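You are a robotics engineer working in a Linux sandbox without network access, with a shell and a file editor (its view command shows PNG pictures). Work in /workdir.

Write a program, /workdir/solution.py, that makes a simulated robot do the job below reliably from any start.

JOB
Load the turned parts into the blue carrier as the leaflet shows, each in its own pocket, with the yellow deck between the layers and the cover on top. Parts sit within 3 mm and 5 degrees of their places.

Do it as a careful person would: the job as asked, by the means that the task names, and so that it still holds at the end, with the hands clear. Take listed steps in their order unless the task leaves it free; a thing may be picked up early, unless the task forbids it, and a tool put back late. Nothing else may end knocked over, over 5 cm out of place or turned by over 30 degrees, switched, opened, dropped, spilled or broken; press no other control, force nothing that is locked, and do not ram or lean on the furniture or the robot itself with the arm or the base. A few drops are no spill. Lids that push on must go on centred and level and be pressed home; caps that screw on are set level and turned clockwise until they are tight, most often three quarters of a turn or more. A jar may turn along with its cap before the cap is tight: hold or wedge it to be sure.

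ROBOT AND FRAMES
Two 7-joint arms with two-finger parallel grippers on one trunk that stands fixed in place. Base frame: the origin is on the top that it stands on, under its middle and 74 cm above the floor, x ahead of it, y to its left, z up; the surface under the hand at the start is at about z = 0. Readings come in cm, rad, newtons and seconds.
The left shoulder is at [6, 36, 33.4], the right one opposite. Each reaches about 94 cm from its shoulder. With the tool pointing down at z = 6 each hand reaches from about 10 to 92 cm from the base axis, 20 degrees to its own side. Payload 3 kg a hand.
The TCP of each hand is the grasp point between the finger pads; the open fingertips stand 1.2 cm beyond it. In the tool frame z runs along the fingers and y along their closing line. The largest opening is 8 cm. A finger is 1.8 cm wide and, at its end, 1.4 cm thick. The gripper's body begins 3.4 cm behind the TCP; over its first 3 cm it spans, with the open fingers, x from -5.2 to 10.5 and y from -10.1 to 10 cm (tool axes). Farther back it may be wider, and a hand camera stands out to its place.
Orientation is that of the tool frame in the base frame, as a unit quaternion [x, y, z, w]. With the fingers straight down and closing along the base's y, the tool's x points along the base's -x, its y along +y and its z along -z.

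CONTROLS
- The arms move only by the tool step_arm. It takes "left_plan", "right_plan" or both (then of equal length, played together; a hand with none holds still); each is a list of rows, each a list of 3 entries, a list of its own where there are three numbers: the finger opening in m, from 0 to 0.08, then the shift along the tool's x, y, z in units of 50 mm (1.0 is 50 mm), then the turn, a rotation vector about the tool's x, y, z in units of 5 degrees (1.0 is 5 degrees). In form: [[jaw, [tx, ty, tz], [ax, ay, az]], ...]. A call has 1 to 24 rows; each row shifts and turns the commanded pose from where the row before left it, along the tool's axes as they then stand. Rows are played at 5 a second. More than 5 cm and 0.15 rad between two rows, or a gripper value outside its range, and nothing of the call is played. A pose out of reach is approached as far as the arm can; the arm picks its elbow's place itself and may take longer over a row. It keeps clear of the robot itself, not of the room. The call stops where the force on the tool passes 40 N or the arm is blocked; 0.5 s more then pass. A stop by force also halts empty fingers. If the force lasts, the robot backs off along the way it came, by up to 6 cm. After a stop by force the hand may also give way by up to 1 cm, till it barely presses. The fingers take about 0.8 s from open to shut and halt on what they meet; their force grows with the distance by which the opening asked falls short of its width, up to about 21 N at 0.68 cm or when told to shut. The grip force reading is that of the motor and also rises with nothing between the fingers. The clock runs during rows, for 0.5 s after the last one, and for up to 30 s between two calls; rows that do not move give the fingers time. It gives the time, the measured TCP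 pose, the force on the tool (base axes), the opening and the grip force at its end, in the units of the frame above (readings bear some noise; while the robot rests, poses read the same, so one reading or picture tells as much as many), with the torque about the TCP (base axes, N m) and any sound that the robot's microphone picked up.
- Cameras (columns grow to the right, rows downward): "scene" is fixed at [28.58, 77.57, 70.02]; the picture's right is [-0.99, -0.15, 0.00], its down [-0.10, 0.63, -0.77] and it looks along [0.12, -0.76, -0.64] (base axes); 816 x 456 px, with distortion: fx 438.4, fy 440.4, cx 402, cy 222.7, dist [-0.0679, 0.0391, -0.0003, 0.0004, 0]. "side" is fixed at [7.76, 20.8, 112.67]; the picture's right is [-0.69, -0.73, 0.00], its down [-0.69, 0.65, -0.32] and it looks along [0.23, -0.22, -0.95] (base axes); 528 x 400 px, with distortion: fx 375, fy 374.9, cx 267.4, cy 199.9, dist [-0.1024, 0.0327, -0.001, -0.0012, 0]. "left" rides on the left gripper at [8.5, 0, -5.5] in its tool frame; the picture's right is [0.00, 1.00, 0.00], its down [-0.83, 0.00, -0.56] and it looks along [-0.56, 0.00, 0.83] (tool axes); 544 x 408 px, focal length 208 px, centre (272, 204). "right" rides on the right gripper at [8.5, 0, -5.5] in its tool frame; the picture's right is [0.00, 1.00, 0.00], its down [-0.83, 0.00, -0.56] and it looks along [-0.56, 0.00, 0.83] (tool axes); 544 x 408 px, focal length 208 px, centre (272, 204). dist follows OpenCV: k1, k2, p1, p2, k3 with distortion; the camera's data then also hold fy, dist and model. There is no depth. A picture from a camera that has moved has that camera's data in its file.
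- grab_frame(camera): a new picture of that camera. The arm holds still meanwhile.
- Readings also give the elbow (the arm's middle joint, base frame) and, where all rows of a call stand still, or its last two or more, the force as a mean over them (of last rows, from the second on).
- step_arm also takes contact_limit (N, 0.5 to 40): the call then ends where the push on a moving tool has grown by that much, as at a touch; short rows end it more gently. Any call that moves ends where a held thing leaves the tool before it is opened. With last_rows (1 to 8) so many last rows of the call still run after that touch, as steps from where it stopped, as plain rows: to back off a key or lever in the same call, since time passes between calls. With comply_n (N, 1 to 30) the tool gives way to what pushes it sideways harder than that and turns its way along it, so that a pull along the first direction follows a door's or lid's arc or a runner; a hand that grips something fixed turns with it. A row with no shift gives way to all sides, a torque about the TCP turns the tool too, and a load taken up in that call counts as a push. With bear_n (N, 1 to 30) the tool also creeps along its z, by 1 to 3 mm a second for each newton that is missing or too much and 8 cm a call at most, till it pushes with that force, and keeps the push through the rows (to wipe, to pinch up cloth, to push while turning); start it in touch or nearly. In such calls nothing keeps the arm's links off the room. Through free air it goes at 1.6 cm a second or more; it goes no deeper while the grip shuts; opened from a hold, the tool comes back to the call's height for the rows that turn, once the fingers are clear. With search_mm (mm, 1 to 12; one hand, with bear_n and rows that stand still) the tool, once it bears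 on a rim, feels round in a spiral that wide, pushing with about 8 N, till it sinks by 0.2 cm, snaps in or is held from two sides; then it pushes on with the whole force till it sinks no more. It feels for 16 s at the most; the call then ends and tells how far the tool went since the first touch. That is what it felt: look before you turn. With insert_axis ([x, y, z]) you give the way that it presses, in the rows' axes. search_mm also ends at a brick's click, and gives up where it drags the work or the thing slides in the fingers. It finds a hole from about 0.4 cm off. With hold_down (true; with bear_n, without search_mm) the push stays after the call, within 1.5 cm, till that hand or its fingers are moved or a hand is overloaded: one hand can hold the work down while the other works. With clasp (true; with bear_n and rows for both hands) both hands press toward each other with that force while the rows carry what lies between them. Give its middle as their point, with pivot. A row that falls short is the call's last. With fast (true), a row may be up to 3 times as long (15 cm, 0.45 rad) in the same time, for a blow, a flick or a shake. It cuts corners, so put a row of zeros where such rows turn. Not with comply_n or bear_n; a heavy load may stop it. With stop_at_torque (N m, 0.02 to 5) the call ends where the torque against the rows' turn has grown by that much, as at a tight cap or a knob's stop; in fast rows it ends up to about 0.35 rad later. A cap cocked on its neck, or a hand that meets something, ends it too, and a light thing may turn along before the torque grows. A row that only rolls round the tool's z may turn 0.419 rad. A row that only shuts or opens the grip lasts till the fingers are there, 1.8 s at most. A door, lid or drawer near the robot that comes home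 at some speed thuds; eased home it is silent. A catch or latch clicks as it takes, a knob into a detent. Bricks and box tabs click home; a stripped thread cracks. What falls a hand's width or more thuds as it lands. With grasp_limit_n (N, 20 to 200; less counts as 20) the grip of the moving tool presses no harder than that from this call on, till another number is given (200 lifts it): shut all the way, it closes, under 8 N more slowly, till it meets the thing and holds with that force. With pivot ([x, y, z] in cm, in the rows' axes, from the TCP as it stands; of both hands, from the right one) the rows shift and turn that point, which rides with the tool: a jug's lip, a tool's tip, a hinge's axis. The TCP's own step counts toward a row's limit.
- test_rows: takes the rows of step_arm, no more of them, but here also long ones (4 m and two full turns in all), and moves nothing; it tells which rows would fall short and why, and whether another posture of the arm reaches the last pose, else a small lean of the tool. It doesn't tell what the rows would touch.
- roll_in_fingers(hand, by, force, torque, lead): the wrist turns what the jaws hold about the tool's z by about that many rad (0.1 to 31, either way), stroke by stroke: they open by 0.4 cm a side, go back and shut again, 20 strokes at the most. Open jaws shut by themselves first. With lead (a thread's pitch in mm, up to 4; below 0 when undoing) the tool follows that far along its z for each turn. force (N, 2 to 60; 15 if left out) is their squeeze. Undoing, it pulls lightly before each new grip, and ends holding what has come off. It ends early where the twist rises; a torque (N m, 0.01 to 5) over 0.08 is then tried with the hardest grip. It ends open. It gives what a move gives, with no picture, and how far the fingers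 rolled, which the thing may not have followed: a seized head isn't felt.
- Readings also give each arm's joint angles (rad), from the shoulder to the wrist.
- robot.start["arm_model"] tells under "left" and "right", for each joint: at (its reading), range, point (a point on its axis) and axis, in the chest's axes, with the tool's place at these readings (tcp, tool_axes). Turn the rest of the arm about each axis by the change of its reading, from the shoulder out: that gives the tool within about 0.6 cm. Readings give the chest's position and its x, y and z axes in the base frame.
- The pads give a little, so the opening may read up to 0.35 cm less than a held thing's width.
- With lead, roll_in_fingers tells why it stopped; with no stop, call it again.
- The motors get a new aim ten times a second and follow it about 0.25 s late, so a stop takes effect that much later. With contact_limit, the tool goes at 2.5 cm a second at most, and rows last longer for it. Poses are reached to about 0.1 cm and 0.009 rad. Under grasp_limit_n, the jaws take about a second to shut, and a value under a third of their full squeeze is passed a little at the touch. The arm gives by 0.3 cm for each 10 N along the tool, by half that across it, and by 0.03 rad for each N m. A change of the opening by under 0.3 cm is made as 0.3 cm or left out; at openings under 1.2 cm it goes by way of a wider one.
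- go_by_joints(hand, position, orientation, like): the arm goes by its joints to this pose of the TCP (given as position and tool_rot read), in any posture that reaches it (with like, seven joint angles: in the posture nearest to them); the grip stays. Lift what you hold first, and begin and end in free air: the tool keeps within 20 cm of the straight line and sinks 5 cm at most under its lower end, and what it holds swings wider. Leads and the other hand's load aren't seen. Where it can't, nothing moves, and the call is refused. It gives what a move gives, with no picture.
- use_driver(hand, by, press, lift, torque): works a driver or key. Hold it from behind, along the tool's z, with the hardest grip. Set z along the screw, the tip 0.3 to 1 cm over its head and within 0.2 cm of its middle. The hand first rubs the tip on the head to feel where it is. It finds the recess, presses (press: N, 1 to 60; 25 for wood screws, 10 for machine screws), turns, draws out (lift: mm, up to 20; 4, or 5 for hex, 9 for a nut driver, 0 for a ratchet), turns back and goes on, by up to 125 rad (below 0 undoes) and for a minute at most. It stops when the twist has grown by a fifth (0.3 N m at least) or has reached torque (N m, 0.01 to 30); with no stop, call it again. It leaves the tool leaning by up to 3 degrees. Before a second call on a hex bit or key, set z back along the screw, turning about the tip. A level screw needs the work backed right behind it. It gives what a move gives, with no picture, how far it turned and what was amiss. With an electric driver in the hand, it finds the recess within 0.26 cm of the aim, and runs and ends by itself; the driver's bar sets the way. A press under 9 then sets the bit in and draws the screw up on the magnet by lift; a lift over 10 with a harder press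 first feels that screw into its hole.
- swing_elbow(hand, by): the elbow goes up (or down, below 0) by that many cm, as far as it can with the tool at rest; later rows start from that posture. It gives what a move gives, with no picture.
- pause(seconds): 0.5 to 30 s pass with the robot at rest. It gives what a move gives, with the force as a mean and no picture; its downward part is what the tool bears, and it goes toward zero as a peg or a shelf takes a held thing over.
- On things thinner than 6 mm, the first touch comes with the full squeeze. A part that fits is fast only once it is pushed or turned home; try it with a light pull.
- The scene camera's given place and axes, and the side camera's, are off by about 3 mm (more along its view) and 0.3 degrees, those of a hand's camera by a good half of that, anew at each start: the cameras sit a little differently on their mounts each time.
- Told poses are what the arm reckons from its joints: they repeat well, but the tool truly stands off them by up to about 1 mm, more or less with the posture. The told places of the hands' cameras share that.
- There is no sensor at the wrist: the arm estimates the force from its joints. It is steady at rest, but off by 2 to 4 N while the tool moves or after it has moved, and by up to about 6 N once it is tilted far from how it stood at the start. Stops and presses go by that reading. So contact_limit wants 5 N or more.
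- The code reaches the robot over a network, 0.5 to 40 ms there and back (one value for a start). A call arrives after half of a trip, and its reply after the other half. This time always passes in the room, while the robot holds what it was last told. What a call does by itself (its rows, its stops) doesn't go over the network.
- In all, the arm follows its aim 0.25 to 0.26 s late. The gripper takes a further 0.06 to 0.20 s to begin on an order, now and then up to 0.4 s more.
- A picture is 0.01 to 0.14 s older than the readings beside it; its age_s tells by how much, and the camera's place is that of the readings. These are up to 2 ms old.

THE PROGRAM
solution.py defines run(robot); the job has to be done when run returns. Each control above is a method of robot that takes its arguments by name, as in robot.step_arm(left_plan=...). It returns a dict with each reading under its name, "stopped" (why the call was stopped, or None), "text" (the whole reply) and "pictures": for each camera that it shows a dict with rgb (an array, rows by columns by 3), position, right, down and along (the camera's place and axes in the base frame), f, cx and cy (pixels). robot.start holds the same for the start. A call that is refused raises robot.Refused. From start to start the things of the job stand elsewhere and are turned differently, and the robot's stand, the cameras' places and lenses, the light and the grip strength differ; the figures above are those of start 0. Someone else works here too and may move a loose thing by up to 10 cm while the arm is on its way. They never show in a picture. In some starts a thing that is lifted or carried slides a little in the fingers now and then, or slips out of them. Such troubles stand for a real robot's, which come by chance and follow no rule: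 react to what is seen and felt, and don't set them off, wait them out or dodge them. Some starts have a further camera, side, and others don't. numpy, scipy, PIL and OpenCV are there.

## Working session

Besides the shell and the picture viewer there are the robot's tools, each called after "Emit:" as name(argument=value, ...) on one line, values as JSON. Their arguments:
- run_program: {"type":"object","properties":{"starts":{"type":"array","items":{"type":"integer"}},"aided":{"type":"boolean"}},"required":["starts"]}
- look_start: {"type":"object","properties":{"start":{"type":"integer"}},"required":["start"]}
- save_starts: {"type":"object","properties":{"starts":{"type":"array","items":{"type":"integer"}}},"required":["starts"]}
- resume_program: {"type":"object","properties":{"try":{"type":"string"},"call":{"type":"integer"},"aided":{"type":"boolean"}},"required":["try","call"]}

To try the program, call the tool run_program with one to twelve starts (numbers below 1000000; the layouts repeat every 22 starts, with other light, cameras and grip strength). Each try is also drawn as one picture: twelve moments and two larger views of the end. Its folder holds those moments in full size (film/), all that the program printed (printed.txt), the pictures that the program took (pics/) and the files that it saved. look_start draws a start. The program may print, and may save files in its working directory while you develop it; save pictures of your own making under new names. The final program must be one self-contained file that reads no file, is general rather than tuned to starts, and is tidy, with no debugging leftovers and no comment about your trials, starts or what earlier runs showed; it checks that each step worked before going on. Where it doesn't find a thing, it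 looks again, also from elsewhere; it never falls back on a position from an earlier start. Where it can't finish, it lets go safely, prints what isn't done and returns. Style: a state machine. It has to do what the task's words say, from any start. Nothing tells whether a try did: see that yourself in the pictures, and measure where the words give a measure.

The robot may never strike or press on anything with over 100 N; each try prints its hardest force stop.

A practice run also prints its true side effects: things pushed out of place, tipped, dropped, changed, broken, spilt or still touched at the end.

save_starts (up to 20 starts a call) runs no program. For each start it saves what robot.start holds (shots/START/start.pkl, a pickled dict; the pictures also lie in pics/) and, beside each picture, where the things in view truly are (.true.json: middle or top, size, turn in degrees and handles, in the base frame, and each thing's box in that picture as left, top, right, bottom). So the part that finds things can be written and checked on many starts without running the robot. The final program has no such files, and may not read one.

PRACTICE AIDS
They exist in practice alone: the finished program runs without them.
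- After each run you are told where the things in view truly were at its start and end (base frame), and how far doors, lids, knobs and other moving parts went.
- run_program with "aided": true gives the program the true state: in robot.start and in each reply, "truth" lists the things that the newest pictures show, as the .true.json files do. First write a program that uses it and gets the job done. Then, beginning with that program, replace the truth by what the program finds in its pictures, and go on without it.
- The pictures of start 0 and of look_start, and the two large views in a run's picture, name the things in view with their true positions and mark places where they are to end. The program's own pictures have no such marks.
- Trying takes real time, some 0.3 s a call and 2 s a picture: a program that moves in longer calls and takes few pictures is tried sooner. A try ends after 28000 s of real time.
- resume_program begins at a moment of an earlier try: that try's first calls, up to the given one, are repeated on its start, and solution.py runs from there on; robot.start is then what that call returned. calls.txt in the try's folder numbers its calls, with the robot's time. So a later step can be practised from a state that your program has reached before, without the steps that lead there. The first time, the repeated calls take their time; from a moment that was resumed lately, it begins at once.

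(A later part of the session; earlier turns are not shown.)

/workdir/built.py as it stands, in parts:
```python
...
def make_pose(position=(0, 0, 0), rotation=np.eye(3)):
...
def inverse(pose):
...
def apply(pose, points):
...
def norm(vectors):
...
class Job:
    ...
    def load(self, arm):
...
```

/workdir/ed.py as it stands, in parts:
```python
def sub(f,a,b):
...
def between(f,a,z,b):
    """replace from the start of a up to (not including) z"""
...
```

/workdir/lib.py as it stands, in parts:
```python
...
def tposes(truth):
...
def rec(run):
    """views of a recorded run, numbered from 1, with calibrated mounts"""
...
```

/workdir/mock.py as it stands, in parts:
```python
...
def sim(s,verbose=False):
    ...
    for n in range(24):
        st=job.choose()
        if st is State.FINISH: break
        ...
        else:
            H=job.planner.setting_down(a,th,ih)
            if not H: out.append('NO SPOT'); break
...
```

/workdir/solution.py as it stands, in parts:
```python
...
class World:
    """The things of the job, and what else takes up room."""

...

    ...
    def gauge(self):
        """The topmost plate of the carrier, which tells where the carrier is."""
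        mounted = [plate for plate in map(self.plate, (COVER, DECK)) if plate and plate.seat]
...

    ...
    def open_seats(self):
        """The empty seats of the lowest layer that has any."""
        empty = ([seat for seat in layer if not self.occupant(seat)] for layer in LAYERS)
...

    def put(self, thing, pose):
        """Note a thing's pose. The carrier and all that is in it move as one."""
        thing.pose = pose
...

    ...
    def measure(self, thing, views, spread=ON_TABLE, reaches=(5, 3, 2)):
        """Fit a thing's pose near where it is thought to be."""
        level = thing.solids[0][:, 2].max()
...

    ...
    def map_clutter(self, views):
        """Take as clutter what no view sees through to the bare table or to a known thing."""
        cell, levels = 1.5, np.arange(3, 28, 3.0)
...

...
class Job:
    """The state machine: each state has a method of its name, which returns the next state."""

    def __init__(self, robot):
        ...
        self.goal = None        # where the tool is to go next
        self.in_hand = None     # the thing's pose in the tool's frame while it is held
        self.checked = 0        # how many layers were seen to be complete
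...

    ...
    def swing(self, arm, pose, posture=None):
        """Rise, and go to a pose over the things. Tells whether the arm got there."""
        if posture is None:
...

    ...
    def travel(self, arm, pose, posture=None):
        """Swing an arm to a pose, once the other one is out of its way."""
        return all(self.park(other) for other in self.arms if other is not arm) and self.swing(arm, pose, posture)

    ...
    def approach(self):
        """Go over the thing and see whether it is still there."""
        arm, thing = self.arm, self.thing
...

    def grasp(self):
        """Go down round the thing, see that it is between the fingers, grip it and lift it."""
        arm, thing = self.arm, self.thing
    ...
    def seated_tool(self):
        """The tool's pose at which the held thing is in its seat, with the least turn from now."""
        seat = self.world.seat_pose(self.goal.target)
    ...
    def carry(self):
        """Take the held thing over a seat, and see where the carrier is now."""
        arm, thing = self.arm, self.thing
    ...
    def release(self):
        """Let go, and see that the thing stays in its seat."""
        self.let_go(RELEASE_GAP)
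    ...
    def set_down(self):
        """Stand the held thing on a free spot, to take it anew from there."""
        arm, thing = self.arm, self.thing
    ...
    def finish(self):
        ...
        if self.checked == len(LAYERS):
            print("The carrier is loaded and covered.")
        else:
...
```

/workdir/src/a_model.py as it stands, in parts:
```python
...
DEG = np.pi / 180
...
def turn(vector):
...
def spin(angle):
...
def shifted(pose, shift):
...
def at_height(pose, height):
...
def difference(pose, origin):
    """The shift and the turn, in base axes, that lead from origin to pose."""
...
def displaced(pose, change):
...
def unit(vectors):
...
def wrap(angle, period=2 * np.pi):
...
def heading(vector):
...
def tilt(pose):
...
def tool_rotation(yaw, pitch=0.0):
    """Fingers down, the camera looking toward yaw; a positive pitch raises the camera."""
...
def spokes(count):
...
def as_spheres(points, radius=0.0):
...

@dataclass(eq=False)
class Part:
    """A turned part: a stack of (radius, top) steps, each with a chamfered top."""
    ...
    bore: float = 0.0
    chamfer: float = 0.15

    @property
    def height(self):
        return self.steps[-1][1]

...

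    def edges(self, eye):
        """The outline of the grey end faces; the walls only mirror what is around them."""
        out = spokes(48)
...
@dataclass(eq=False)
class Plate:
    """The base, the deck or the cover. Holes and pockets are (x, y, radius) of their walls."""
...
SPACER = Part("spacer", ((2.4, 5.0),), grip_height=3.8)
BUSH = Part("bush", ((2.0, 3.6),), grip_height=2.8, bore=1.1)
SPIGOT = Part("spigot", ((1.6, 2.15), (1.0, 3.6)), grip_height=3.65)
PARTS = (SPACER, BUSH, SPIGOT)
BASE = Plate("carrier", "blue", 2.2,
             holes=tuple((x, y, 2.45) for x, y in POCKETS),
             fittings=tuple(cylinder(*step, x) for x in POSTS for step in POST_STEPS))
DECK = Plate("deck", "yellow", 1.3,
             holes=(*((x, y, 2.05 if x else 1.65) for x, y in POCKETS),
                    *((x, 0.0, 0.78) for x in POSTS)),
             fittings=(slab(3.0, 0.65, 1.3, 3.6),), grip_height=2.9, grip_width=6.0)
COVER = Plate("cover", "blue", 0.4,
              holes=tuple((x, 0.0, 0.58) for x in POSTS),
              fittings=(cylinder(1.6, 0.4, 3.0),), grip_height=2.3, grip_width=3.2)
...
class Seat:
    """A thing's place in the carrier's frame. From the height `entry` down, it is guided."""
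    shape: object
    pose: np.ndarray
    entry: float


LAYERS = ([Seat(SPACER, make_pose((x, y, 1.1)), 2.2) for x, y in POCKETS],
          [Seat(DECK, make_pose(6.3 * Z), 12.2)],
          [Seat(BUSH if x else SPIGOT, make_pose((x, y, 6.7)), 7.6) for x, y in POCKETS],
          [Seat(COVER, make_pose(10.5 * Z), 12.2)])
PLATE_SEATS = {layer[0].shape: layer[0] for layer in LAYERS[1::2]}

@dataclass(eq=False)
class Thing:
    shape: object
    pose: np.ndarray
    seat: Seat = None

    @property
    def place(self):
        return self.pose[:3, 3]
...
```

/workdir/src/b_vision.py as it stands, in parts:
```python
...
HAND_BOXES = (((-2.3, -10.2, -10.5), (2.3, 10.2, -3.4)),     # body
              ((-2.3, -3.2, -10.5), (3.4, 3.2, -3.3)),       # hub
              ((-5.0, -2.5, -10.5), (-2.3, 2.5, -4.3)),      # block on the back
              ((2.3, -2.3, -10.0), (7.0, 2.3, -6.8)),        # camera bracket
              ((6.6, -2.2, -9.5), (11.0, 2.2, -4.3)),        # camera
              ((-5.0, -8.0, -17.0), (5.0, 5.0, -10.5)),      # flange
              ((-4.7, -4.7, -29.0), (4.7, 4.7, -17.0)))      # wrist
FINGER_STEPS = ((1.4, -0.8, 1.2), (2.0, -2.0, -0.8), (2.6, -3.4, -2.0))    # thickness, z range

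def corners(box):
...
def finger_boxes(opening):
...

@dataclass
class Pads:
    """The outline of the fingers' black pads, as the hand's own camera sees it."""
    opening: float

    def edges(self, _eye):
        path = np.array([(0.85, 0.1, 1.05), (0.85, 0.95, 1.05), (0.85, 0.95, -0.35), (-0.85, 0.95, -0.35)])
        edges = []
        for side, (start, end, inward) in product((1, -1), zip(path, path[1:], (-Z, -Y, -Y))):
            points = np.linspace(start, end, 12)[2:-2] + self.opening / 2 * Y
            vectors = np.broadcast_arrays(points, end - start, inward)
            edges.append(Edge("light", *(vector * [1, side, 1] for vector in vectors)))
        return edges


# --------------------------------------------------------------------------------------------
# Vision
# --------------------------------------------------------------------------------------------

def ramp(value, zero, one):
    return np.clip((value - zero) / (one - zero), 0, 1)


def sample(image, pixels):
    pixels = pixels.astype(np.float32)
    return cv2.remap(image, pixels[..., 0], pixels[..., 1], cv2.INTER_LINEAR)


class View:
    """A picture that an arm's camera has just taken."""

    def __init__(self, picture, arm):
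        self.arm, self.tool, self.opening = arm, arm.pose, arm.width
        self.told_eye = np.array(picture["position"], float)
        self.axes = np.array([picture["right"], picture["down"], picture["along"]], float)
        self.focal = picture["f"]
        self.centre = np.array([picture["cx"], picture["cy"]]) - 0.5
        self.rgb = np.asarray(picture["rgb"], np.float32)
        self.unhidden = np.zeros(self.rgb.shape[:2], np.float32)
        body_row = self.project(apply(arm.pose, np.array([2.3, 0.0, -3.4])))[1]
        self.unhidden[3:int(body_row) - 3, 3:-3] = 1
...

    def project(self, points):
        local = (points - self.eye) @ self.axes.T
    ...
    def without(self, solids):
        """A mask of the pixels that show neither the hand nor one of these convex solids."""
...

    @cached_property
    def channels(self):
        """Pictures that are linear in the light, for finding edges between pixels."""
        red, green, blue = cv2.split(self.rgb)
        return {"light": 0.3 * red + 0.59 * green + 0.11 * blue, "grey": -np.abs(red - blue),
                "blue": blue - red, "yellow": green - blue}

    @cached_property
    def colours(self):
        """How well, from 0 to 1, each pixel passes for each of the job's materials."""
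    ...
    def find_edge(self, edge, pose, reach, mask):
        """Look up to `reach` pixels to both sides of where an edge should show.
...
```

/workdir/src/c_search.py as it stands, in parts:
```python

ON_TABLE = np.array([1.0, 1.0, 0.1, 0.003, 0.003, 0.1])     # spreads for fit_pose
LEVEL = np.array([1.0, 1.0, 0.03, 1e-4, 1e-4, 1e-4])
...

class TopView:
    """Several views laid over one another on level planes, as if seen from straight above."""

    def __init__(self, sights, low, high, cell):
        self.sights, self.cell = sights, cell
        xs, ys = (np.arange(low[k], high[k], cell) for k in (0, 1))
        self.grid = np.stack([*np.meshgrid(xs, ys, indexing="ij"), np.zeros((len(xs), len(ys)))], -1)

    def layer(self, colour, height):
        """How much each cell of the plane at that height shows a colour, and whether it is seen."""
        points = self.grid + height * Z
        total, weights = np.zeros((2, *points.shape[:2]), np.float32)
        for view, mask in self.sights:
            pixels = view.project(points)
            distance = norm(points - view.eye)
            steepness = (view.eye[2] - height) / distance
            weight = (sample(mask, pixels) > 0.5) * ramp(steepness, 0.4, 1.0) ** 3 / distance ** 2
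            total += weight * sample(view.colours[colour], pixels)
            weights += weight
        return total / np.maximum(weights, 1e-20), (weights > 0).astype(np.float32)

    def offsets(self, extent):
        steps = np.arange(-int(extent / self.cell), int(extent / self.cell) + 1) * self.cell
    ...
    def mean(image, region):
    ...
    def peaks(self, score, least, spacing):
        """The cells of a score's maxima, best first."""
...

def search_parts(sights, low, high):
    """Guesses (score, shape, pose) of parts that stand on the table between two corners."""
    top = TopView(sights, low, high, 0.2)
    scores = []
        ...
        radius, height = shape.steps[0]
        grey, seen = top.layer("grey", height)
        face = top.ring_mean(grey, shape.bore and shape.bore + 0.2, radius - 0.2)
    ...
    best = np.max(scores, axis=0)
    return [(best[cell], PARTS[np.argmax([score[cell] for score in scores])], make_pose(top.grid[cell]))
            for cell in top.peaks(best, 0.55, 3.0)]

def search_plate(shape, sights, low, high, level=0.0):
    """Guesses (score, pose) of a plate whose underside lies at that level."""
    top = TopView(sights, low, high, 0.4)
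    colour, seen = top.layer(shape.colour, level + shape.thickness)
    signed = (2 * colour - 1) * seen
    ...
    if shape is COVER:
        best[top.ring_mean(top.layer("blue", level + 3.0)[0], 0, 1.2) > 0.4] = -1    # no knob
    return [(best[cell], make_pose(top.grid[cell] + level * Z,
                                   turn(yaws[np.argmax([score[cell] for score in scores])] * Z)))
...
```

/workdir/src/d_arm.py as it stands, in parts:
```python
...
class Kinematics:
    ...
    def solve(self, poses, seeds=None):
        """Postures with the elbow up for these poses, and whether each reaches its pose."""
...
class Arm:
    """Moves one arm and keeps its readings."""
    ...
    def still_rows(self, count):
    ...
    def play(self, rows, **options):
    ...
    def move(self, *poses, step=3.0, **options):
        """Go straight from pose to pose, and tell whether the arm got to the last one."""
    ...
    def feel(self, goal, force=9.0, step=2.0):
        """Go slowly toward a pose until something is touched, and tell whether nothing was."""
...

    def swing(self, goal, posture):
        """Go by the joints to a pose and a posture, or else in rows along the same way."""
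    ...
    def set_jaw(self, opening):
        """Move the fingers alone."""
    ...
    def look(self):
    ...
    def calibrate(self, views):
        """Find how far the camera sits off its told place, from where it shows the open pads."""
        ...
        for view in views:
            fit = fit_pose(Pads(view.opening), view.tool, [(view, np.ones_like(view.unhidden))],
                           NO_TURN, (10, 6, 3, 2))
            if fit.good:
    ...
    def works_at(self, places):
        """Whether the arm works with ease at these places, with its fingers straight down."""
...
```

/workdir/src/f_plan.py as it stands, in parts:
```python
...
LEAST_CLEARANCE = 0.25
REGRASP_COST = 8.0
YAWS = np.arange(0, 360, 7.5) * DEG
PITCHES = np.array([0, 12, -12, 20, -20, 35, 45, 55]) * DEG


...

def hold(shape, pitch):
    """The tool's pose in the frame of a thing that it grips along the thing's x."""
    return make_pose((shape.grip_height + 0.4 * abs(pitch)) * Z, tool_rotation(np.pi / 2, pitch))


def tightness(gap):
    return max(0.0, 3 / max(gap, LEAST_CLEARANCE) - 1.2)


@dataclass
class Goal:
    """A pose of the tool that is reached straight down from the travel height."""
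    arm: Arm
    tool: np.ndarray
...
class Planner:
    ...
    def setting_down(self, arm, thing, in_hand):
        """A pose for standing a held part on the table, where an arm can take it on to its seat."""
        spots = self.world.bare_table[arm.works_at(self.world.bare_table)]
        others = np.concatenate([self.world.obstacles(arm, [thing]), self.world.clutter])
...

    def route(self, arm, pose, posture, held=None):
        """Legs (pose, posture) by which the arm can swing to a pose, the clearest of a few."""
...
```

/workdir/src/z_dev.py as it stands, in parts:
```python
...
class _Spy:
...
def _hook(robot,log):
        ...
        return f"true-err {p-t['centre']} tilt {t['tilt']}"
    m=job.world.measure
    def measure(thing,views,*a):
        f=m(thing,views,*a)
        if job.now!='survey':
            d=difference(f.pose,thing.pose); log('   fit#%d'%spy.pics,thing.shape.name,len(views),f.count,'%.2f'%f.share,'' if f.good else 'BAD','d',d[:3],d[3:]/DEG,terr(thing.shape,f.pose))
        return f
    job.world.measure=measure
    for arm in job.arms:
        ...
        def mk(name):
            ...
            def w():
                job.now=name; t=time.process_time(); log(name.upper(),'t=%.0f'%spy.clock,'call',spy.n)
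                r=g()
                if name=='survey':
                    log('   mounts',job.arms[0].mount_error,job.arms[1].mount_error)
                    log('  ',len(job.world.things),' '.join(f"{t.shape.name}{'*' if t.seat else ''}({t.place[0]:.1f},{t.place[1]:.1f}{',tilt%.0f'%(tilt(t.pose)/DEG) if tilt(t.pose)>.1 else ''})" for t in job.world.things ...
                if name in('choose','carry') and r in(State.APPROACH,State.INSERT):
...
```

```bash
cd /workdir && python t_probe.py
```

```text
own -90 3.5 0 55 r10.0 ot's body 0.5 g0.2/9.0 | own -90 3.5 0 45 r11.5 ot's body 0.8 g-0.2/9.0 | own -90 8 0 55 r10.0 ot's body 0.5 g0.4/9.0 | own -90 13 0 55 r10.0 ot's body 0.5 g0.2/9.0 | own -90 19 0 55 r8.5 shoulder) 0.4 g-1.3/9.0 | own -90 3.5 30 55 r11.5 ot's body 0.5 g1.0/9.0 | own -45 3.5 0 55 r10.0 ot's body 1.0 g0.2/9.0 | own -45 3.5 0 45 r12.2 ot's body 0.7 g0.5/9.0 | own -45 8 0 55 r10.0 ot's body 1.0 g0.4/9.0 | own -45 13 0 55 r10.0 ot's body 1.0 g0.2/9.0 | own -45 19 0 55 r7.8 shoulder) 0.9 g-2.0/9.0 | own -45 3.5 30 55 r11.5 ot's body 1.0 g1.0/9.0 | own 0 3.5 0 55 r10.8 ot's body 0.9 g1.0/9.0 | own 0 3.5 0 45 r13.0 ot's body 0.5 g1.3/9.0 | own 0 8 0 55 r10.8 ot's body 0.8 g1.1/9.0 | own 0 13 0 55 r10.8 ot's body 0.8 g1.0/9.0 | own 0 19 0 55 r7.8 ot's body 0.9 g-2.0/9.0 | own 0 3.5 30 55 r12.2 ot's body 0.8 g1.8/9.0 | own 45 3.5 0 55 r11.5 ot's body 0.4 g1.7/9.0 | own 45 3.5 0 45 r13.0 ot's body 0.7 g1.3/9.0 | own 45 8 0 55 r10.8 ot's body 1.0 g1.1/9.0 | own 45 13 0 55 r10.8 ot's body 1.0 g1.0/9.0 | own 45 19 0 55 r8.5 ot's body 0.7 g-1.3/9.0 | own 45 3.5 30 55 r12.2 ot's body 0.9 g1.8/9.0 | own 90 3.5 0 55 r22.0 ot's body 8.3 g-4.5/9.0 | own 90 3.5 0 45 r13.0 ot's body 0.6 g0.0/9.0 | own 90 8 0 55 r10.8 ot's body 0.8 g0.4/9.0 | own 90 13 0 55 r22.0 ot's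 body 2.0 g-1.3/9.0 | own 90 19 0 55 r22.0 ot's body 1.1 g-0.6/9.0 | own 90 3.5 30 55 r22.0 ot's body 8.6 g-5.5/9.0 | far -90 3.5 180 0 r15.0 ot's body 0.7 g3.0/1.2 | far -90 3.5 180 -20 r24.0 ot's body 0.3 g-1.7/9.0 | far -90 9 180 -20 r12.8 ot's body 0.8 g2.5/6.5 | far -90 19 180 -20 r23.2 ot's body 0.8 g2.6/9.0 | far -90 19 180 0 r24.0 ot's body 2.6 g4.4/9.0 | far -90 3.5 120 -20 r24.0 ot's body 4.8 g-1.7/9.0 | far -55 3.5 180 0 r15.0 other arm 0.8 g3.0/-1.5 | far -55 3.5 180 -20 r13.5 ot's body 0.4 g3.3/6.6 | far -55 9 180 -20 r12.8 ot's body 1.0 g2.5/4.0 | far -55 19 180 -20 r12.8 other arm 0.4 g2.6/0.3 | far -55 19 180 0 r18.0 other arm 0.4 g6.0/1.1 | far -55 3.5 120 -20 r17.2 ot's body 0.5 g2.1/7.6 | far -30 3.5 180 0 r16.5 other arm 1.0 g4.5/-0.8 | far -30 3.5 180 -20 r12.8 ot's body 1.0 g2.5/5.2 | far -30 9 180 -20 r13.5 ot's body 0.7 g3.3/4.0 | far -30 19 180 -20 r15.0 other arm 0.7 g4.8/1.7 | far -30 19 180 0 r18.8 other arm 0.8 g6.8/1.1 | far -30 3.5 120 -20 r17.2 ot's body 0.6 g2.1/5.5 | stand -45 3.5 180 0 r15.8 ot's body 0.7 g5.2/9.0 | stand -45 19 180 0 r21.0 ot's body 3.2 g5.7/9.0 | stand -45 3.5 90 0 r15.0 ot's body 0.7 g-0.7/9.0 | stand -45 19 90 0 r21.0 shoulder) 1.8 g5.1/9.0 | stand 0 3.5 180 0 r8.2 ot's body 0.4 g-2.2/9.0 | stand 0 19 180 0 every row is in reach | stand 0 3.5 90 0 r12.8 ot's body 0.8 g-2.9/9.0 | stand 0 19 90 0 r8.2 ot's body 0.8 g-1.2/9.0 | stand 45 3.5 180 0 r7.5 ot's body 1.0 g-3.0/9.0 | stand 45 19 180 0 every row is in reach | stand 45 3.5 90 0 r12.8 ot's body 0.7 g-3.0/9.0 | stand 45 19 90 0 r9.0 ot's body 0.7 g-1.6/9.0 | 
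```

```bash
cd /workdir && cat > slides.py <<'E'
from lib import *
for r in sorted(glob.glob(f'runs/{sys.argv[1]}*')):
    start,calls=pickle.load(open(r+'/rec.pkl','rb')); out=[]
    for h in('left','right'):
        ref=None
        for i,(n,k,c) in enumerate(calls):
            if isinstance(c,str) or h+'_position' not in c: continue
            if n=='pause' and calls[i+1][1].get('camera')==h:
                T=make_pose(c[h+'_position'],Rotation.from_quat(c[h+'_tool_rot']).as_matrix()); tr=[t for t in calls[i+1][2].get('truth',[]) if norm(t['centre']-T[:3,3])<3.5]
                if tr and c[h+'_gripper_force']>10:
                    p=apply(inverse(T),np.array(tr[0]['centre']))
                    if ref is not None and (norm((p-ref)[::2])>.25 or tr[0]['tilt']>1): out.append(f"t{c['clock']:.0f} {tr[0]['name'][-6:]} {(p-ref).round(1)} tilt{tr[0]['tilt']}")
                    ref=p
                elif tr: ref=apply(inverse(T),np.array(tr[0]['centre']))
    out+=[f"SLIP t{c['clock']:.0f} {n}" for n,k,c in calls if isinstance(c,dict) and 'left the tool' in str(c.get('stopped'))]
    print(r[-8:],*out,sep=' | ')
E
python slides.py 011; python calls.py 011_start103 101 105 right; grep -A2 SURVEY runs/011_start103/log.txt | grep cover | tail -1 | sed 's/spacer/S/g; s/spigot/G/g; s/bush/B/g' | cut -c1-150; grep -h "fit.*\(deck\|cover\) 1" -A1 runs/011_start103/log.txt | grep -A1 -m5 "" | cut -c1-130; grep -h -B1 -A1 "width [35]\.[1-7]" runs/011_start103/log.txt | grep width
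```

```text
start100 | t435 spigot [ 0. -0. -0.] tilt2
start101
start102
start103 | t518 d bush [-0.  0. -0.] tilt3 | SLIP t138 step_arm
start104
start105
start106 | SLIP t181 step_arm | SLIP t451 step_arm | SLIP t505 step_arm
start107 | t545 d bush [-0. -0. -0.] tilt3
101 step 138.2 [ 35.47 -10.07   7.32] [2.1, 0.4, 1.8] 3.81 stopped in row 6 (right hand): the held thing left the tool; the commanded pose is now the measured one
104 step 140.4 [ 35.48 -10.07   7.31] [0.6, 1.5, -0.2] 5.71 
105 step 141.7 [ 35.46 -10.11  19.03] [-0.9, -0.3, -0.6] 5.71 
   15 cover(50.2,-24.7) deck(50.1,5.7) carrier(31.6,-10.0) S*(27.5,-17.2) S*(35.6,-10.0) S*(27.6,-10.0) S(31.1,-30.2) S(29.3,29.4) S(15.7,20.5) B(25.2
   fit#51 deck 1 213 1.00  d [ 0.03 -0.07  0.07] [0.01 0.   0.15] true-err [ 0.06 -0.06  0.02] tilt 0
GRASP t=324 call 232
--
   fit#53 deck 1 123 0.90  d [-0.02 -0.06  0.03] [ 0.2   0.15 -0.02] true-err [-0.02 -0.13  0.01] tilt 0
   fit#53 carrier 1 30 1.00  d [-0.01 -0.01  0.02] [0.   0.01 0.03] true-err [ 0.13 -0.01 -0.07] tilt 0
--
   width 3.16 in_hand [-0.05  0.    2.37]
```

```bash
cd /workdir && grep -B2 -A2 "left the tool" runs/011_start106/log.txt | grep -v "^--" | sed -E 's/ +/ /g' | cut -c1-110; grep -h -A1 "deck 2" runs/011*/log.txt | grep width | cut -c1-14 | tr -d '\n'; echo; grep -B6 -A7 -m1 "tilt 3" runs/011_start103/log.txt | grep -E "bush|width" | sed -E 's/ +/ /g' | cut -c1-120; for r in 101 102 103; do grep -E "(deck|cover) 1 |bear|feel.*False|^RELEASE" runs/011_start$r/log.txt | grep -B2 bear | grep -E "feel" | sed -E 's/ +/ /g' | cut -c1-110; done
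```

```text
 feel left [36.11 45.59 3.8 ] True miss [-0.05 -0.03 -0.03] [-0.03 0.11 0.49] w 6.59 F [-0.1, 0.5, 0.8]
 fit#31 spacer 2 90 0.94 d [ 0.03 -0.02 -0.03] [ 0.03 -0.09 0.02] true-err [-0.07 -0.14 -0.03] tilt 0
 stop step_arm [] stopped in row 5 (left hand): the held thing left the tool; the commanded pose is now the me
 width 0.0 in_hand [-0.08 0. 3.82]
LOST t=181 call 137
 feel left [33.18 67.93 2.8 ] True miss [-0.01 -0.05 0.04] [ 0.09 -0.08 0.04] w 5.8 F [-0.2, -0.3, 0.4]
 fit#70 bush 2 94 0.98 d [-0.02 0.03 -0.05] [-0.01 0. -0.56] true-err [ 0.06 -0.14 -0.05] tilt 0
 stop step_arm [] stopped in row 5 (left hand): the held thing left the tool; the commanded pose is now the me
 width 0.0 in_hand [-0.09 0. 2.9 ]
LOST t=451 call 330
 feel left [33.57 67.86 2.8 ] True miss [-0.03 -0.02 -0.04] [ 0.08 0.08 -0.32] w 5.8 F [0.5, -0.9, 0.9]
 fit#80 bush 2 94 0.98 d [-0.02 0.02 -0.08] [0.05 0. 0.03] true-err [-0.06 -0.12 -0.08] tilt 0
 stop step_arm [] stopped in row 4 (left hand): the held thing left the tool; the commanded pose is now the me
 width 0.0 in_hand [-0.06 0. 2.84]
LOST t=505 call 372
   width 6.0 i   width 6.0 i   width 5.99    width 5.98    width 5.98    width 5.99 
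 fit#79 bush 1 24 0.80 d [0.18 0.39 0.13] [ 2.41 2.22 -0. ] true-err [0.16 0.25 0.12] tilt 0
 > left bush [ 35.47 -17.06 9.68] yaw -172 pitch -20 cost 3.4 [1.6 9.27] [ 0.98 0.43 -0. 1.85 0.36 1.06 -2.23] cpu 0.2
 fit#80 bush 1 18 0.60 BAD d [ 0.15 -0.27 -0.08] [-1.36 -2.46 0.02] true-err [0.27 0.03 0.01] tilt 3
 fit#80 bush 1 15 0.56 BAD d [0.25 0.26 0.42] [ 1.39 6.97 -0.05] true-err [0.66 0.48 0.5 ] tilt 3
 feel left [35.47 9.99 4.66] False miss [ 0.01 -0.01 1.31] [ 0.2 -0.14 -0. ] w 4.77 F [1.4, -0.6, -3.4]
 feel left [35.48 2.9 4.63] False miss [-0.03 -0.02 1.19] [-0.28 -0. -0.24] w 4.77 F [1.5, 0.5, -2.9]
 feel right [27.38 17.52 4.72] False miss [ 0.04 -0.02 1.14] [-0.05 0.17 -0.18] w 4.77 F [0.6, -1.5, -0.4]
 feel left [35.5 17. 4.76] False miss [0.01 0.06 1.25] [ 0.19 -0.31 0.03] w 4.76 F [1.5, -0.4, 0.1]
 feel left [29.95 60.5 3.66] False miss [ 0. -0.04 0.45] [-0.07 0.06 0.07] w 4.75 F [0.7, 0.3, 0.3]
 feel left [27.55 17.1 4.7 ] False miss [0.06 0.01 1.43] [-0.1 -0.13 0.03] w 4.73 F [0.4, -1.2, -2.1]
 feel left [31.56 9.87 12.62] False miss [-0.02 -0.02 1.86] [0.04 0.21 0.21] w 3.15 F [-1.0, 1.1, 0.0]
 feel left [ 35.17 -17.52 9.27] False miss [-0.01 -0.03 1.36] [-0.29 0.09 0.06] w 3.88 F [-0.3, 1.6, -0.5]
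```

```bash
cd /workdir && cat > src/e_world.py <<'E'


# --------------------------------------------------------------------------------------------
# What is known of the table
# --------------------------------------------------------------------------------------------

WHOLE_AREA = (np.array([-12.0, -100.0]), np.array([85.0, 100.0]))
FOOT_SPHERES = np.array([*((0, 0, z, 8.2) for z in range(0, 36, 3)),
                         *((x, 0, z, 7.0) for x in (-4, -8) for z in (0, 5)),
                         *((x, y * (7.5 + x / 6), 0, 2.0) for x in range(-12, 2, 2) for y in (-1, 1))])
STAND_SPHERES = np.array([(-max(0, z - 9) / 2, 0, z, 5.5) for z in range(0, 48, 3)], float)


class World:
    """The things of the job, and what else takes up room."""

    def __init__(self, arms):
        self.arms = arms
        self.things = []
        self.fixed = np.concatenate([STAND_SPHERES, *(FOOT_SPHERES + [*arm.foot, 0] for arm in arms)])
        self.clutter = np.empty((0, 4))
        self.open_table = np.empty((0, 3))

    def other(self, arm):
        return self.arms[arm is self.arms[0]]

    def plate(self, shape):
        return next((thing for thing in self.things if thing.shape is shape), None)

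    def loose(self, shapes):
        return [thing for thing in self.things if thing.shape in shapes and not thing.seat]

    def lacks(self, shape):
        needed = sum(seat.shape is shape for layer in LAYERS for seat in layer)
        return sum(thing.shape is shape for thing in self.things) < needed

    def gauge(self):
        """The topmost plate of the carrier, which tells where the carrier is."""
        mounted = [plate for plate in map(self.plate, (COVER, DECK)) if plate and plate.seat]
        return mounted[0] if mounted else self.plate(BASE)

    def seat_pose(self, seat):
        return self.plate(BASE).pose @ seat.pose

    def occupant(self, seat):
        return next((thing for thing in self.things if thing.seat is seat), None)

    def full_layers(self):
        full = [all(map(self.occupant, layer)) for layer in LAYERS]
        return [*full, False].index(False)

    def open_seats(self):
        """The empty seats of the lowest layer that has any."""
        empty = ([seat for seat in layer if not self.occupant(seat)] for layer in LAYERS)
        return next(filter(None, empty), [])

    def put(self, thing, pose):
        """Note a thing's pose. The carrier and all that is in it move as one."""
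        thing.pose = pose
        if thing.seat:
            self.plate(BASE).pose = pose @ inverse(thing.seat.pose)
        for other in self.things:
            if other.seat:
                other.pose = self.seat_pose(other.seat)

    def is_taken(self, place, unless=()):
        """Whether the robot or a thing that is already known stands at this place."""
        for thing in self.things:
            local = np.abs(apply(inverse(thing.pose), place))
            if isinstance(thing.shape, Plate):
                inside = local[0] < thing.shape.half_length and local[1] < thing.shape.half_width
            else:
                inside = norm(local) < 3.0
            if inside and thing not in unless:
                return True
        return np.any(norm(self.fixed[:, :3] - place) < self.fixed[:, 3] + 1)

    def obstacles(self, arm, unless=()):
        """Spheres on all that is in an arm's way. The other arm is parked, and gets a wide berth."""
        other = self.other(arm)
        spheres = [self.fixed, FOOT_SPHERES + [*other.foot, 1.8], other.parked_links + [0, 0, 0, 2.8]]
        spheres += [as_spheres(solid) for thing in self.things if thing not in unless
                    for solid in thing.solids]
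        return np.concatenate(spheres)

    # Measuring -------------------------------------------------------------------------------

    def mask(self, view, thing):
        """The pixels in which nothing that is known hides a thing's top."""
        level = thing.solids[0][:, 2].max()
        solids = [solid for other in self.things if other is not thing for solid in other.solids]
        if isinstance(thing.shape, Plate):
            solids += thing.solids[1:]
        return view.without(np.maximum(solid, [-np.inf, -np.inf, level]) for solid in solids
                            if solid[:, 2].max() > level + 0.3)

    def measure(self, thing, view, spread=ON_TABLE, reaches=NEAR):
        """Fit a thing's pose near where it is thought to be."""
        return fit_pose(thing.shape, thing.pose, view, self.mask(view, thing), spread, reaches)

    def confirm(self, thing, views, spread=ON_TABLE):
        """The best fit in any one of the three views that look most steeply at a thing."""
        steepest = sorted(views, key=lambda view: -view.steepness(thing.place))[:3]
        fits = [self.measure(thing, view, spread) for view in steepest if view.steepness(thing.place) > 0.55]
        return max(fits, key=lambda fit: (fit.good, fit.count * fit.share, fit.shown), default=Fit(thing.pose))

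    def track(self, thing, view, spread=ON_TABLE):
        """Measure a thing where it should be, and tell whether it is there."""
        for reaches in (NEAR, FAR):
            fit = self.measure(thing, view, spread, reaches)
            if fit.good:
                self.put(thing, fit.pose)
                return True
        return False

    # Taking stock ----------------------------------------------------------------------------

    def take_stock(self, views, area):
        """Bring up to date all that these views show of an area."""
        for thing in self.loose((*PARTS, DECK, COVER)):
            if np.all((area[0] < thing.place[:2]) & (thing.place[:2] < area[1])):
                if thing.fallen or self.confirm(thing, views).refuted:
                    self.things.remove(thing)
        due = {seat.shape: seat for seat in self.open_seats()}
        for shape in (COVER, DECK):
            if self.lacks(shape) and not (shape in due and self.check_seat(due[shape], views)):
                pose = self.find_plate(shape, views, area)
                if pose is not None:
                    self.things.append(Thing(shape, pose))
                elif shape in due:
                    self.add_fallen([shape], views, area)
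        if self.find_carrier(views, area):
            for seat in POCKETS_OF.get(self.gauge().shape, ()):
                self.check_seat(seat, views)
        self.add_standing_parts(views, area)
        self.add_fallen([shape for shape in PARTS if self.lacks(shape)], views, area)

    def find_plate(self, shape, views, area, level=0.0):
        """The pose of a plate that lies flat at that level, or None."""
        carrier = [thing for thing in self.things if thing.seat or thing.shape is BASE]
        unless = carrier if level or shape is BASE else ()
        for pose in search_plate(shape, views, area, level):
            known, trial = self.plate(shape), copy(self)
            if known and known.pose[:3, 0] @ pose[:3, 0] < 0:
                pose = pose @ spin(np.pi)
            trial.things = [copy(thing) for thing in self.things] + [Thing(shape, pose)] * (not known)
            trial.put(trial.plate(shape), pose)
            fit = trial.confirm(trial.plate(shape), views)
            if fit.good and abs(fit.pose[2, 3] - level) < 0.6 and not self.is_taken(pose[:3, 3], unless):
                return fit.pose
        return None

    def find_carrier(self, views, area):
        """Measure the carrier where it was, or else look for it. Tells whether it was found."""
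        gauge = self.gauge() or Thing(BASE, np.eye(4))
        level = gauge.seat.pose[2, 3] if gauge.seat else 0.0
        fit = self.confirm(gauge, views)
        in_place = fit.good and abs(fit.pose[2, 3] - level) < 0.6
        pose = fit.pose if in_place else self.find_plate(gauge.shape, views, area, level)
        if pose is None:
            if gauge.seat and not any(map(self.occupant, POCKETS_OF.get(gauge.shape, ()))):
                self.things.remove(gauge)
            return False
        if gauge not in self.things:
            self.things.append(gauge)
        self.put(gauge, pose)
        return True

    def check_seat(self, seat, views):
        """Tell whether the views show a seat filled. What they show of it is noted."""
        known = self.occupant(seat)
        thing = known or Thing(seat.shape, self.seat_pose(seat), seat)
        fit = self.confirm(thing, views, FREE if isinstance(seat.shape, Plate) else LEVEL)
        distance = min(norm(thing.place - view.eye) for view in views)
        miss = difference(fit.pose, thing.pose)
        filled = fit.good and norm(miss[:3]) < 0.15 + 0.01 * distance and tilt(fit.pose) < 2 * DEG
        if filled and not known:
            self.things.append(thing)
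        if known and not filled and (fit.good or fit.refuted):
            self.things.remove(thing)
        return filled

    def add_standing_parts(self, views, area):
        """Note the parts that stand on the table and are not yet known."""
        for shape, pose in search_parts(views, area):
            if self.lacks(shape) and not self.is_taken(pose[:3, 3]):
                fit = self.confirm(Thing(shape, pose), views)
                if fit.good and abs(fit.pose[2, 3]) < 0.6:
                    self.things.append(Thing(shape, fit.pose))

    def unexplained(self, shape, views, unless=None):
        """For each view: 1 where a shape's colour shows, -1 where it doesn't, 0 on known things."""
        solids = [solid for thing in self.things if thing is not unless
                  for solid in thing.solids[isinstance(thing.shape, Plate) and thing.shape.colour != shape.colour:]]
        return [(view, (2 * view.colours[shape.colour] - 1) * view.without(solids)) for view in views]

    def add_fallen(self, shapes, views, area):
        """Look for one thing of these shapes that lies or leans anyhow."""

    def map_clutter(self, views):
        """Take as clutter what no view sees through to the bare table or to a known thing."""
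        cell, levels = 1.5, np.arange(3, 28, 3.0)
        grid = TopView(WHOLE_AREA, cell).grid
        seen = np.zeros(grid.shape[:2], bool)
        free = np.zeros((len(levels), *seen.shape), bool)
        known = [solid for thing in self.things for solid in thing.solids]
        known += [sphere[:3] + (sphere[3] + 1) * np.r_[spokes(12), [Z]] for sphere in self.fixed]
        for view in views:
            clear = np.maximum(view.colours["table"], 1 - view.without(known)) * view.unhidden
            seen |= sample(view.unhidden, view.project(grid)) > 0.5
            for index, level in enumerate(levels):
                free[index:] |= sample(clear, view.project(grid + level * Z)) > 0.5
        solid = binary_opening(~free & seen, np.ones((1, 2, 2)))
        index, row, column = np.nonzero(solid & ~binary_erosion(solid, border_value=1))
        self.clutter = as_spheres(grid[row, column] + levels[index, None] * Z, cell)
        self.open_table = grid[binary_erosion(seen & ~solid[0], iterations=5)]
E
python - <<'E'
from ed import *
# model
sub('a_model.py','''    chamfer: float = 0.15

    @property
    def height''','''    chamfer: float = 0.15
    colour: str = "grey"

    @property
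    def height''')
sub('a_model.py','''    def edges(self, eye):
        """The outline of the grey''','''    @cached_property
    def face(self):
        """Points that show the part's colour from above."""
        return (self.steps[-1][0] + self.bore) / 2 * spokes(12) + self.height * Z

    def edges(self, eye):
        """The outline of the grey''')
sub('a_model.py','''    @cached_property
    def outline(self):''','''    @cached_property
    def face(self):
        """Points that show the plate's colour from above."""
        points, out = self.outline
        return points - 0.4 * out

    @cached_property
    def outline(self):''')
sub('a_model.py','PLATE_SEATS = {layer[0].shape: layer[0] for layer in LAYERS[1::2]}','POCKETS_OF = {BASE: LAYERS[0], DECK: LAYERS[2]}')
sub('a_model.py','''class Thing:
    shape: object
    pose: np.ndarray
    seat: Seat = None
''','''class Thing:
    """A part or a plate. A fallen one neither stands on the table nor sits in a seat."""
    shape: object
    pose: np.ndarray
    seat: Seat = None
    fallen: bool = False
''')
# vision
sub('b_vision.py','''    opening: float

''','''    opening: float
    colour: str = None

''')
sub('b_vision.py','''    def project(self''','''    def steepness(self, points):
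        return unit(self.eye - points)[..., 2]

    def project(self''')
between('b_vision.py','@dataclass\nclass Fit:',None,'''@dataclass
class Fit:
    """A measured pose, how many of its edge points are in view, and how many agree with it."""
    pose: np.ndarray
    shown: int = 0
    count: int = 0

    @property
    def share(self):
        return self.count / max(self.shown, 1)

    @property
    def good(self):
        return self.count >= 20 and self.share >= 0.65

    @property
    def refuted(self):
        return self.shown >= 30 and not self.good


# How far a guess may be off, as shifts and turns, and how far to look for its edges, in pixels.
ON_TABLE = np.array([1.0, 1.0, 0.1, 0.003, 0.003, 0.1])
LEVEL = np.array([1.0, 1.0, 0.03, 1e-4, 1e-4, 1e-4])
NO_TURN = np.array([0.5, 0.5, 0.5, 1e-4, 1e-4, 1e-4])
FREE = np.array([0.5, 0.5, 0.5, 0.1, 0.1, 0.1])
NEAR, FAR = (5, 3, 2), (14, 8, 4, 2)


def fit_pose(shape, guess, view, mask, spread, reaches):
    """Fit a shape's edges to those in a view, and see that it has its colour there.

    Blur makes a bright face look larger than it is, so that swell is fitted along with the pose.
    """
    pose, swell = guess, 0.0
    stiffness = np.diag(1 / np.square([*spread, 0.6]))
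    for reach in reaches:
        found = [view.find_edge(edge, pose, reach, mask)
                 for edge in shape.edges(apply(inverse(pose), view.eye)) if len(edge.points)]
        if not any(len(points) for points, _, _ in found):
            return Fit(guess)
        local, planes, contrast = map(np.concatenate, zip(*found))
        for tolerance in np.geomspace(reach, 0.5, 6):
            points = apply(pose, local)
            slope = planes * view.focal / ((points - view.eye) @ view.axes[2])[:, None]
            miss = np.sum(slope * (points - view.eye), axis=1) + swell
            jacobian = np.c_[slope, np.cross(points - pose[:3, 3], slope), np.ones(len(miss))]
            weighted = jacobian.T * contrast / (1 + (miss / tolerance) ** 2)
            pull = weighted @ miss + stiffness @ np.r_[difference(pose, guess), swell]
            step = -np.linalg.solve(weighted @ jacobian + stiffness, pull)
            pose, swell = displaced(pose, step[:6]), swell + step[6]
    plausible = abs(swell) < 1.3
    if shape.colour:
        pixels = view.project(apply(pose, shape.face))[None]
        plausible &= np.sum((sample(view.colours[shape.colour], pixels) - 0.4) * sample(mask, pixels)) >= 0
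    return Fit(pose, len(miss), int(plausible * np.sum((np.abs(miss) < 1.0) & (contrast > 0))))
''')
sub('d_arm.py','''[(view, np.ones_like(view.unhidden))],
                           NO_TURN, (10, 6, 3, 2))''','''view, np.ones_like(view.unhidden),
                           NO_TURN, (10, 6, 3, 2))''')
# search
between('c_search.py','ON_TABLE = ','    def offsets','''class TopView:
    """Lays several views over one another on level planes, as if seen from straight above."""

    def __init__(self, area, cell):
        self.cell = cell
        xs, ys = (np.arange(low, high, cell) for low, high in zip(*area))
        self.grid = np.stack([*np.meshgrid(xs, ys, indexing="ij"), np.zeros((len(xs), len(ys)))], -1)

    def layer(self, views, colour, height):
        """How much each cell of the plane at that height shows a colour, and whether it is seen."""
        points = self.grid + height * Z
        total, weights = np.zeros((2, *points.shape[:2]), np.float32)
        for view in views:
            pixels = view.project(points)
            weight = ramp(view.steepness(points), 0.4, 1.0) ** 3 / norm(points - view.eye) ** 2
            weight *= sample(view.unhidden, pixels) > 0.5
            total += weight * sample(view.colours[colour], pixels)
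            weights += weight
        return total / np.maximum(weights, 1e-20), (weights > 0).astype(np.float32)

''')
sub('c_search.py','''def search_parts(sights, low, high):
    """Guesses (score, shape, pose) of parts that stand on the table between two corners."""
    top = TopView(sights, low, high, 0.2)''','''def search_parts(views, area):
    """Guesses (shape, pose) of parts that stand on the table, the likeliest first."""
    top = TopView(area, 0.2)''')
sub('c_search.py','top.layer("grey", height)','top.layer(views, "grey", height)')
sub('c_search.py','[(best[cell], PARTS[','[(PARTS[')
sub('c_search.py','''def search_plate(shape, sights, low, high, level=0.0):
    """Guesses (score, pose) of a plate whose underside lies at that level."""
    top = TopView(sights, low, high, 0.4)
    colour, seen = top.layer(shape''','''def search_plate(shape, views, area, level):
    """Guesses of the pose of a plate whose underside lies at that level, the likeliest first."""
    top = TopView(area, 0.4)
    colour, seen = top.layer(views, shape''')
sub('c_search.py','top.layer("blue", level','top.layer(views, "blue", level')
between('c_search.py','    return [(best[cell], make_pose(top.grid[cell] + level',None,'''    return [make_pose(top.grid[cell] + level * Z) @ spin(yaws[np.argmax([score[cell] for score in scores])])
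            for cell in top.peaks(best, 0.35, 12.0)]
''')
# planner
between('f_plan.py','def hold(shape','def tightness','''def hold(shape, pitch):
    """The tool's pose in the frame of an upright thing that it grips along the thing's x."""
    return make_pose((shape.grip_height + 0.4 * abs(pitch)) * Z, tool_rotation(np.pi / 2, pitch))


def pitch_to_erect(axis):
    """The pitch that stands up a held thing with this axis (in the tool's frame), and the lean left."""
    wanted = np.arctan2(axis[0], -axis[2])
    pitch = np.clip(wanted, -28 * DEG, 55 * DEG)
    return pitch, abs(wanted - pitch)


''')
between('f_plan.py','@dataclass\nclass Goal','    def route(','''@dataclass
class Goal:
    """A pose of the tool, which is reached from straight above with the fingers this far open."""
    arm: Arm
    tool: np.ndarray
    cost: float = 0.0
    target: object = None
    opening: float = 0.0
    posture: np.ndarray = None
    gap: float = np.inf

    @property
    def hover(self):
        return at_height(self.tool, max(TRAVEL_HEIGHT, self.tool[2, 3]))

    def is_like(self, other):
        change = difference(self.tool, other.tool)
        return self.arm is other.arm and norm(change[:3]) < 3 and norm(change[3:]) < 30 * DEG


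class Planner:
    """Chooses among poses of the tool by reach, room and what has already failed."""

    def __init__(self, world):
        self.world = world
        self.failed = []

    def best(self, goals, opening, floor=0.0, unless=()):
        """The cheapest of one arm's goals that it reaches with room for the hand, or None."""
        boxes = [*HAND_BOXES, *finger_boxes(opening)]
        outline = np.concatenate([corners(box) for box in boxes])
        goals = [goal for goal in goals if apply(goal.tool, outline)[:, 2].min() > floor + 0.1]
        if not goals:
            return None
        arm = goals[0].arm
        low, low_reached = arm.chain.solve([goal.tool for goal in goals])
        high, high_reached = arm.chain.solve([goal.hover for goal in goals], low)
        slack = np.minimum(np.minimum(low, high) - arm.chain.low, arm.chain.high - np.maximum(low, high))
        costs = np.array([goal.cost + 4 * sum(map(goal.is_like, self.failed)) for goal in goals])
        costs += 0.2 * np.abs(high - arm.posture).max(axis=1) + 4 * np.maximum(0.35 - slack.min(axis=1), 0)
        obstacles = self.world.obstacles(arm, unless)
        obstacles = obstacles[obstacles[:, 2] + obstacles[:, 3] > floor + 0.2]
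        foreign = obstacles[norm(obstacles[:, :2] - arm.foot[:2]) > 13]
        best = None
        for index in np.argsort(costs):
            if best and costs[index] >= best.cost:
                break
            if not (low_reached[index] and high_reached[index]):
                continue
            goal, links = goals[index], arm.chain.links(low[index])
            way = [goal.tool, shifted(goal.tool, 4 * Z), goal.hover]
            goal.gap = min(sphere_clearance(np.r_[links, arm.chain.links(high[index])], foreign),
                           *(clearance(tool, boxes, obstacles) for tool in way))
            if goal.gap < LEAST_CLEARANCE:
                continue
            clutter_gap = min(sphere_clearance(links[-7:], self.world.clutter),
                              clearance(goal.tool, boxes, self.world.clutter))
            goal.cost = costs[index] + tightness(goal.gap) + tightness(clutter_gap)
            goal.opening, goal.posture = opening, high[index]
            goal.gaps = goal.gap, clutter_gap  # DEV
            if not best or goal.cost < best.cost:
                best = goal
        return best

    def viewpoint(self, arm, place, offset):
        """A pose from which the hand's camera sees a place, from about that far to the side."""
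        goals = []
        steps = np.arange(-24, 25, 6)
        for x, y, yaw, pitch in product(steps, steps, (-60, 0, 60), (0, 25, 50)):
            point = np.array([place[0] + x, place[1] + y, TRAVEL_HEIGHT + 3])
            tool = make_pose(point, tool_rotation(heading(point - arm.foot) + yaw * DEG, pitch * DEG))
            eye = apply(tool, CAMERA_PLACE)
            off_centre = np.arccos(unit(place - eye) @ tool[:3, :3] @ CAMERA_BEST_GAZE)
            if off_centre < 25 * DEG:
                goals.append(Goal(arm, tool, norm((eye - place - offset)[:2]) / 4 + 5 * off_centre))
        return self.best(goals, 8.0)

    def grasp(self, arm, thing, pitch):
        """The best way for an arm to take a thing with the hand at this pitch."""
        shape = thing.shape
        stretch = max(0.0, norm(thing.place - arm.foot) - 62) / 6
        if thing.fallen and shape in PARTS:
            middle = apply(thing.pose, shape.steps[0][1] / 2 * Z)
            yaws = YAWS if tilt(thing.pose) < 15 * DEG else heading(thing.pose[:3, 2]) + HALF_TURNS
            goals = []
            for yaw, end in product(yaws, (1, -1) if len(shape.steps) == 1 else (1,)):
                axis, rotation = end * thing.pose[:3, 2], tool_rotation(yaw, pitch)
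                lean = pitch_to_erect(axis @ rotation)[1]
                goals.append(Goal(arm, make_pose(middle + 0.8 * axis + 0.3 * Z, rotation),
                                  stretch + 20 * max(0.0, lean - 15 * DEG), thing))
            return self.best(goals, 2 * shape.radius + APPROACH_GAP, unless=[thing])
        goals = [Goal(arm, thing.pose @ spin(angle) @ hold(shape, pitch), stretch, thing)
                 for angle in (YAWS if shape in PARTS else HALF_TURNS)]
        return self.best(goals, shape.grip_width + APPROACH_GAP, unless=[thing])

    def next_grasp(self, things, idle_arm=None):
        """The best of all grasps of these things, counting what it takes to seat them."""
        best = None
        for pitch, arm, shape in product(PITCHES, self.world.arms, (*PARTS, DECK, COVER)):
            awkwardness = (arm is idle_arm) + bool(pitch) + max(4 * pitch, -9 * pitch)
            if best and best.cost < awkwardness + 1.0:
                continue
            goals = [self.grasp(arm, thing, pitch) for thing in things if thing.shape is shape]
            goal = min(filter(None, goals), key=lambda goal: goal.cost, default=None)
            if goal:
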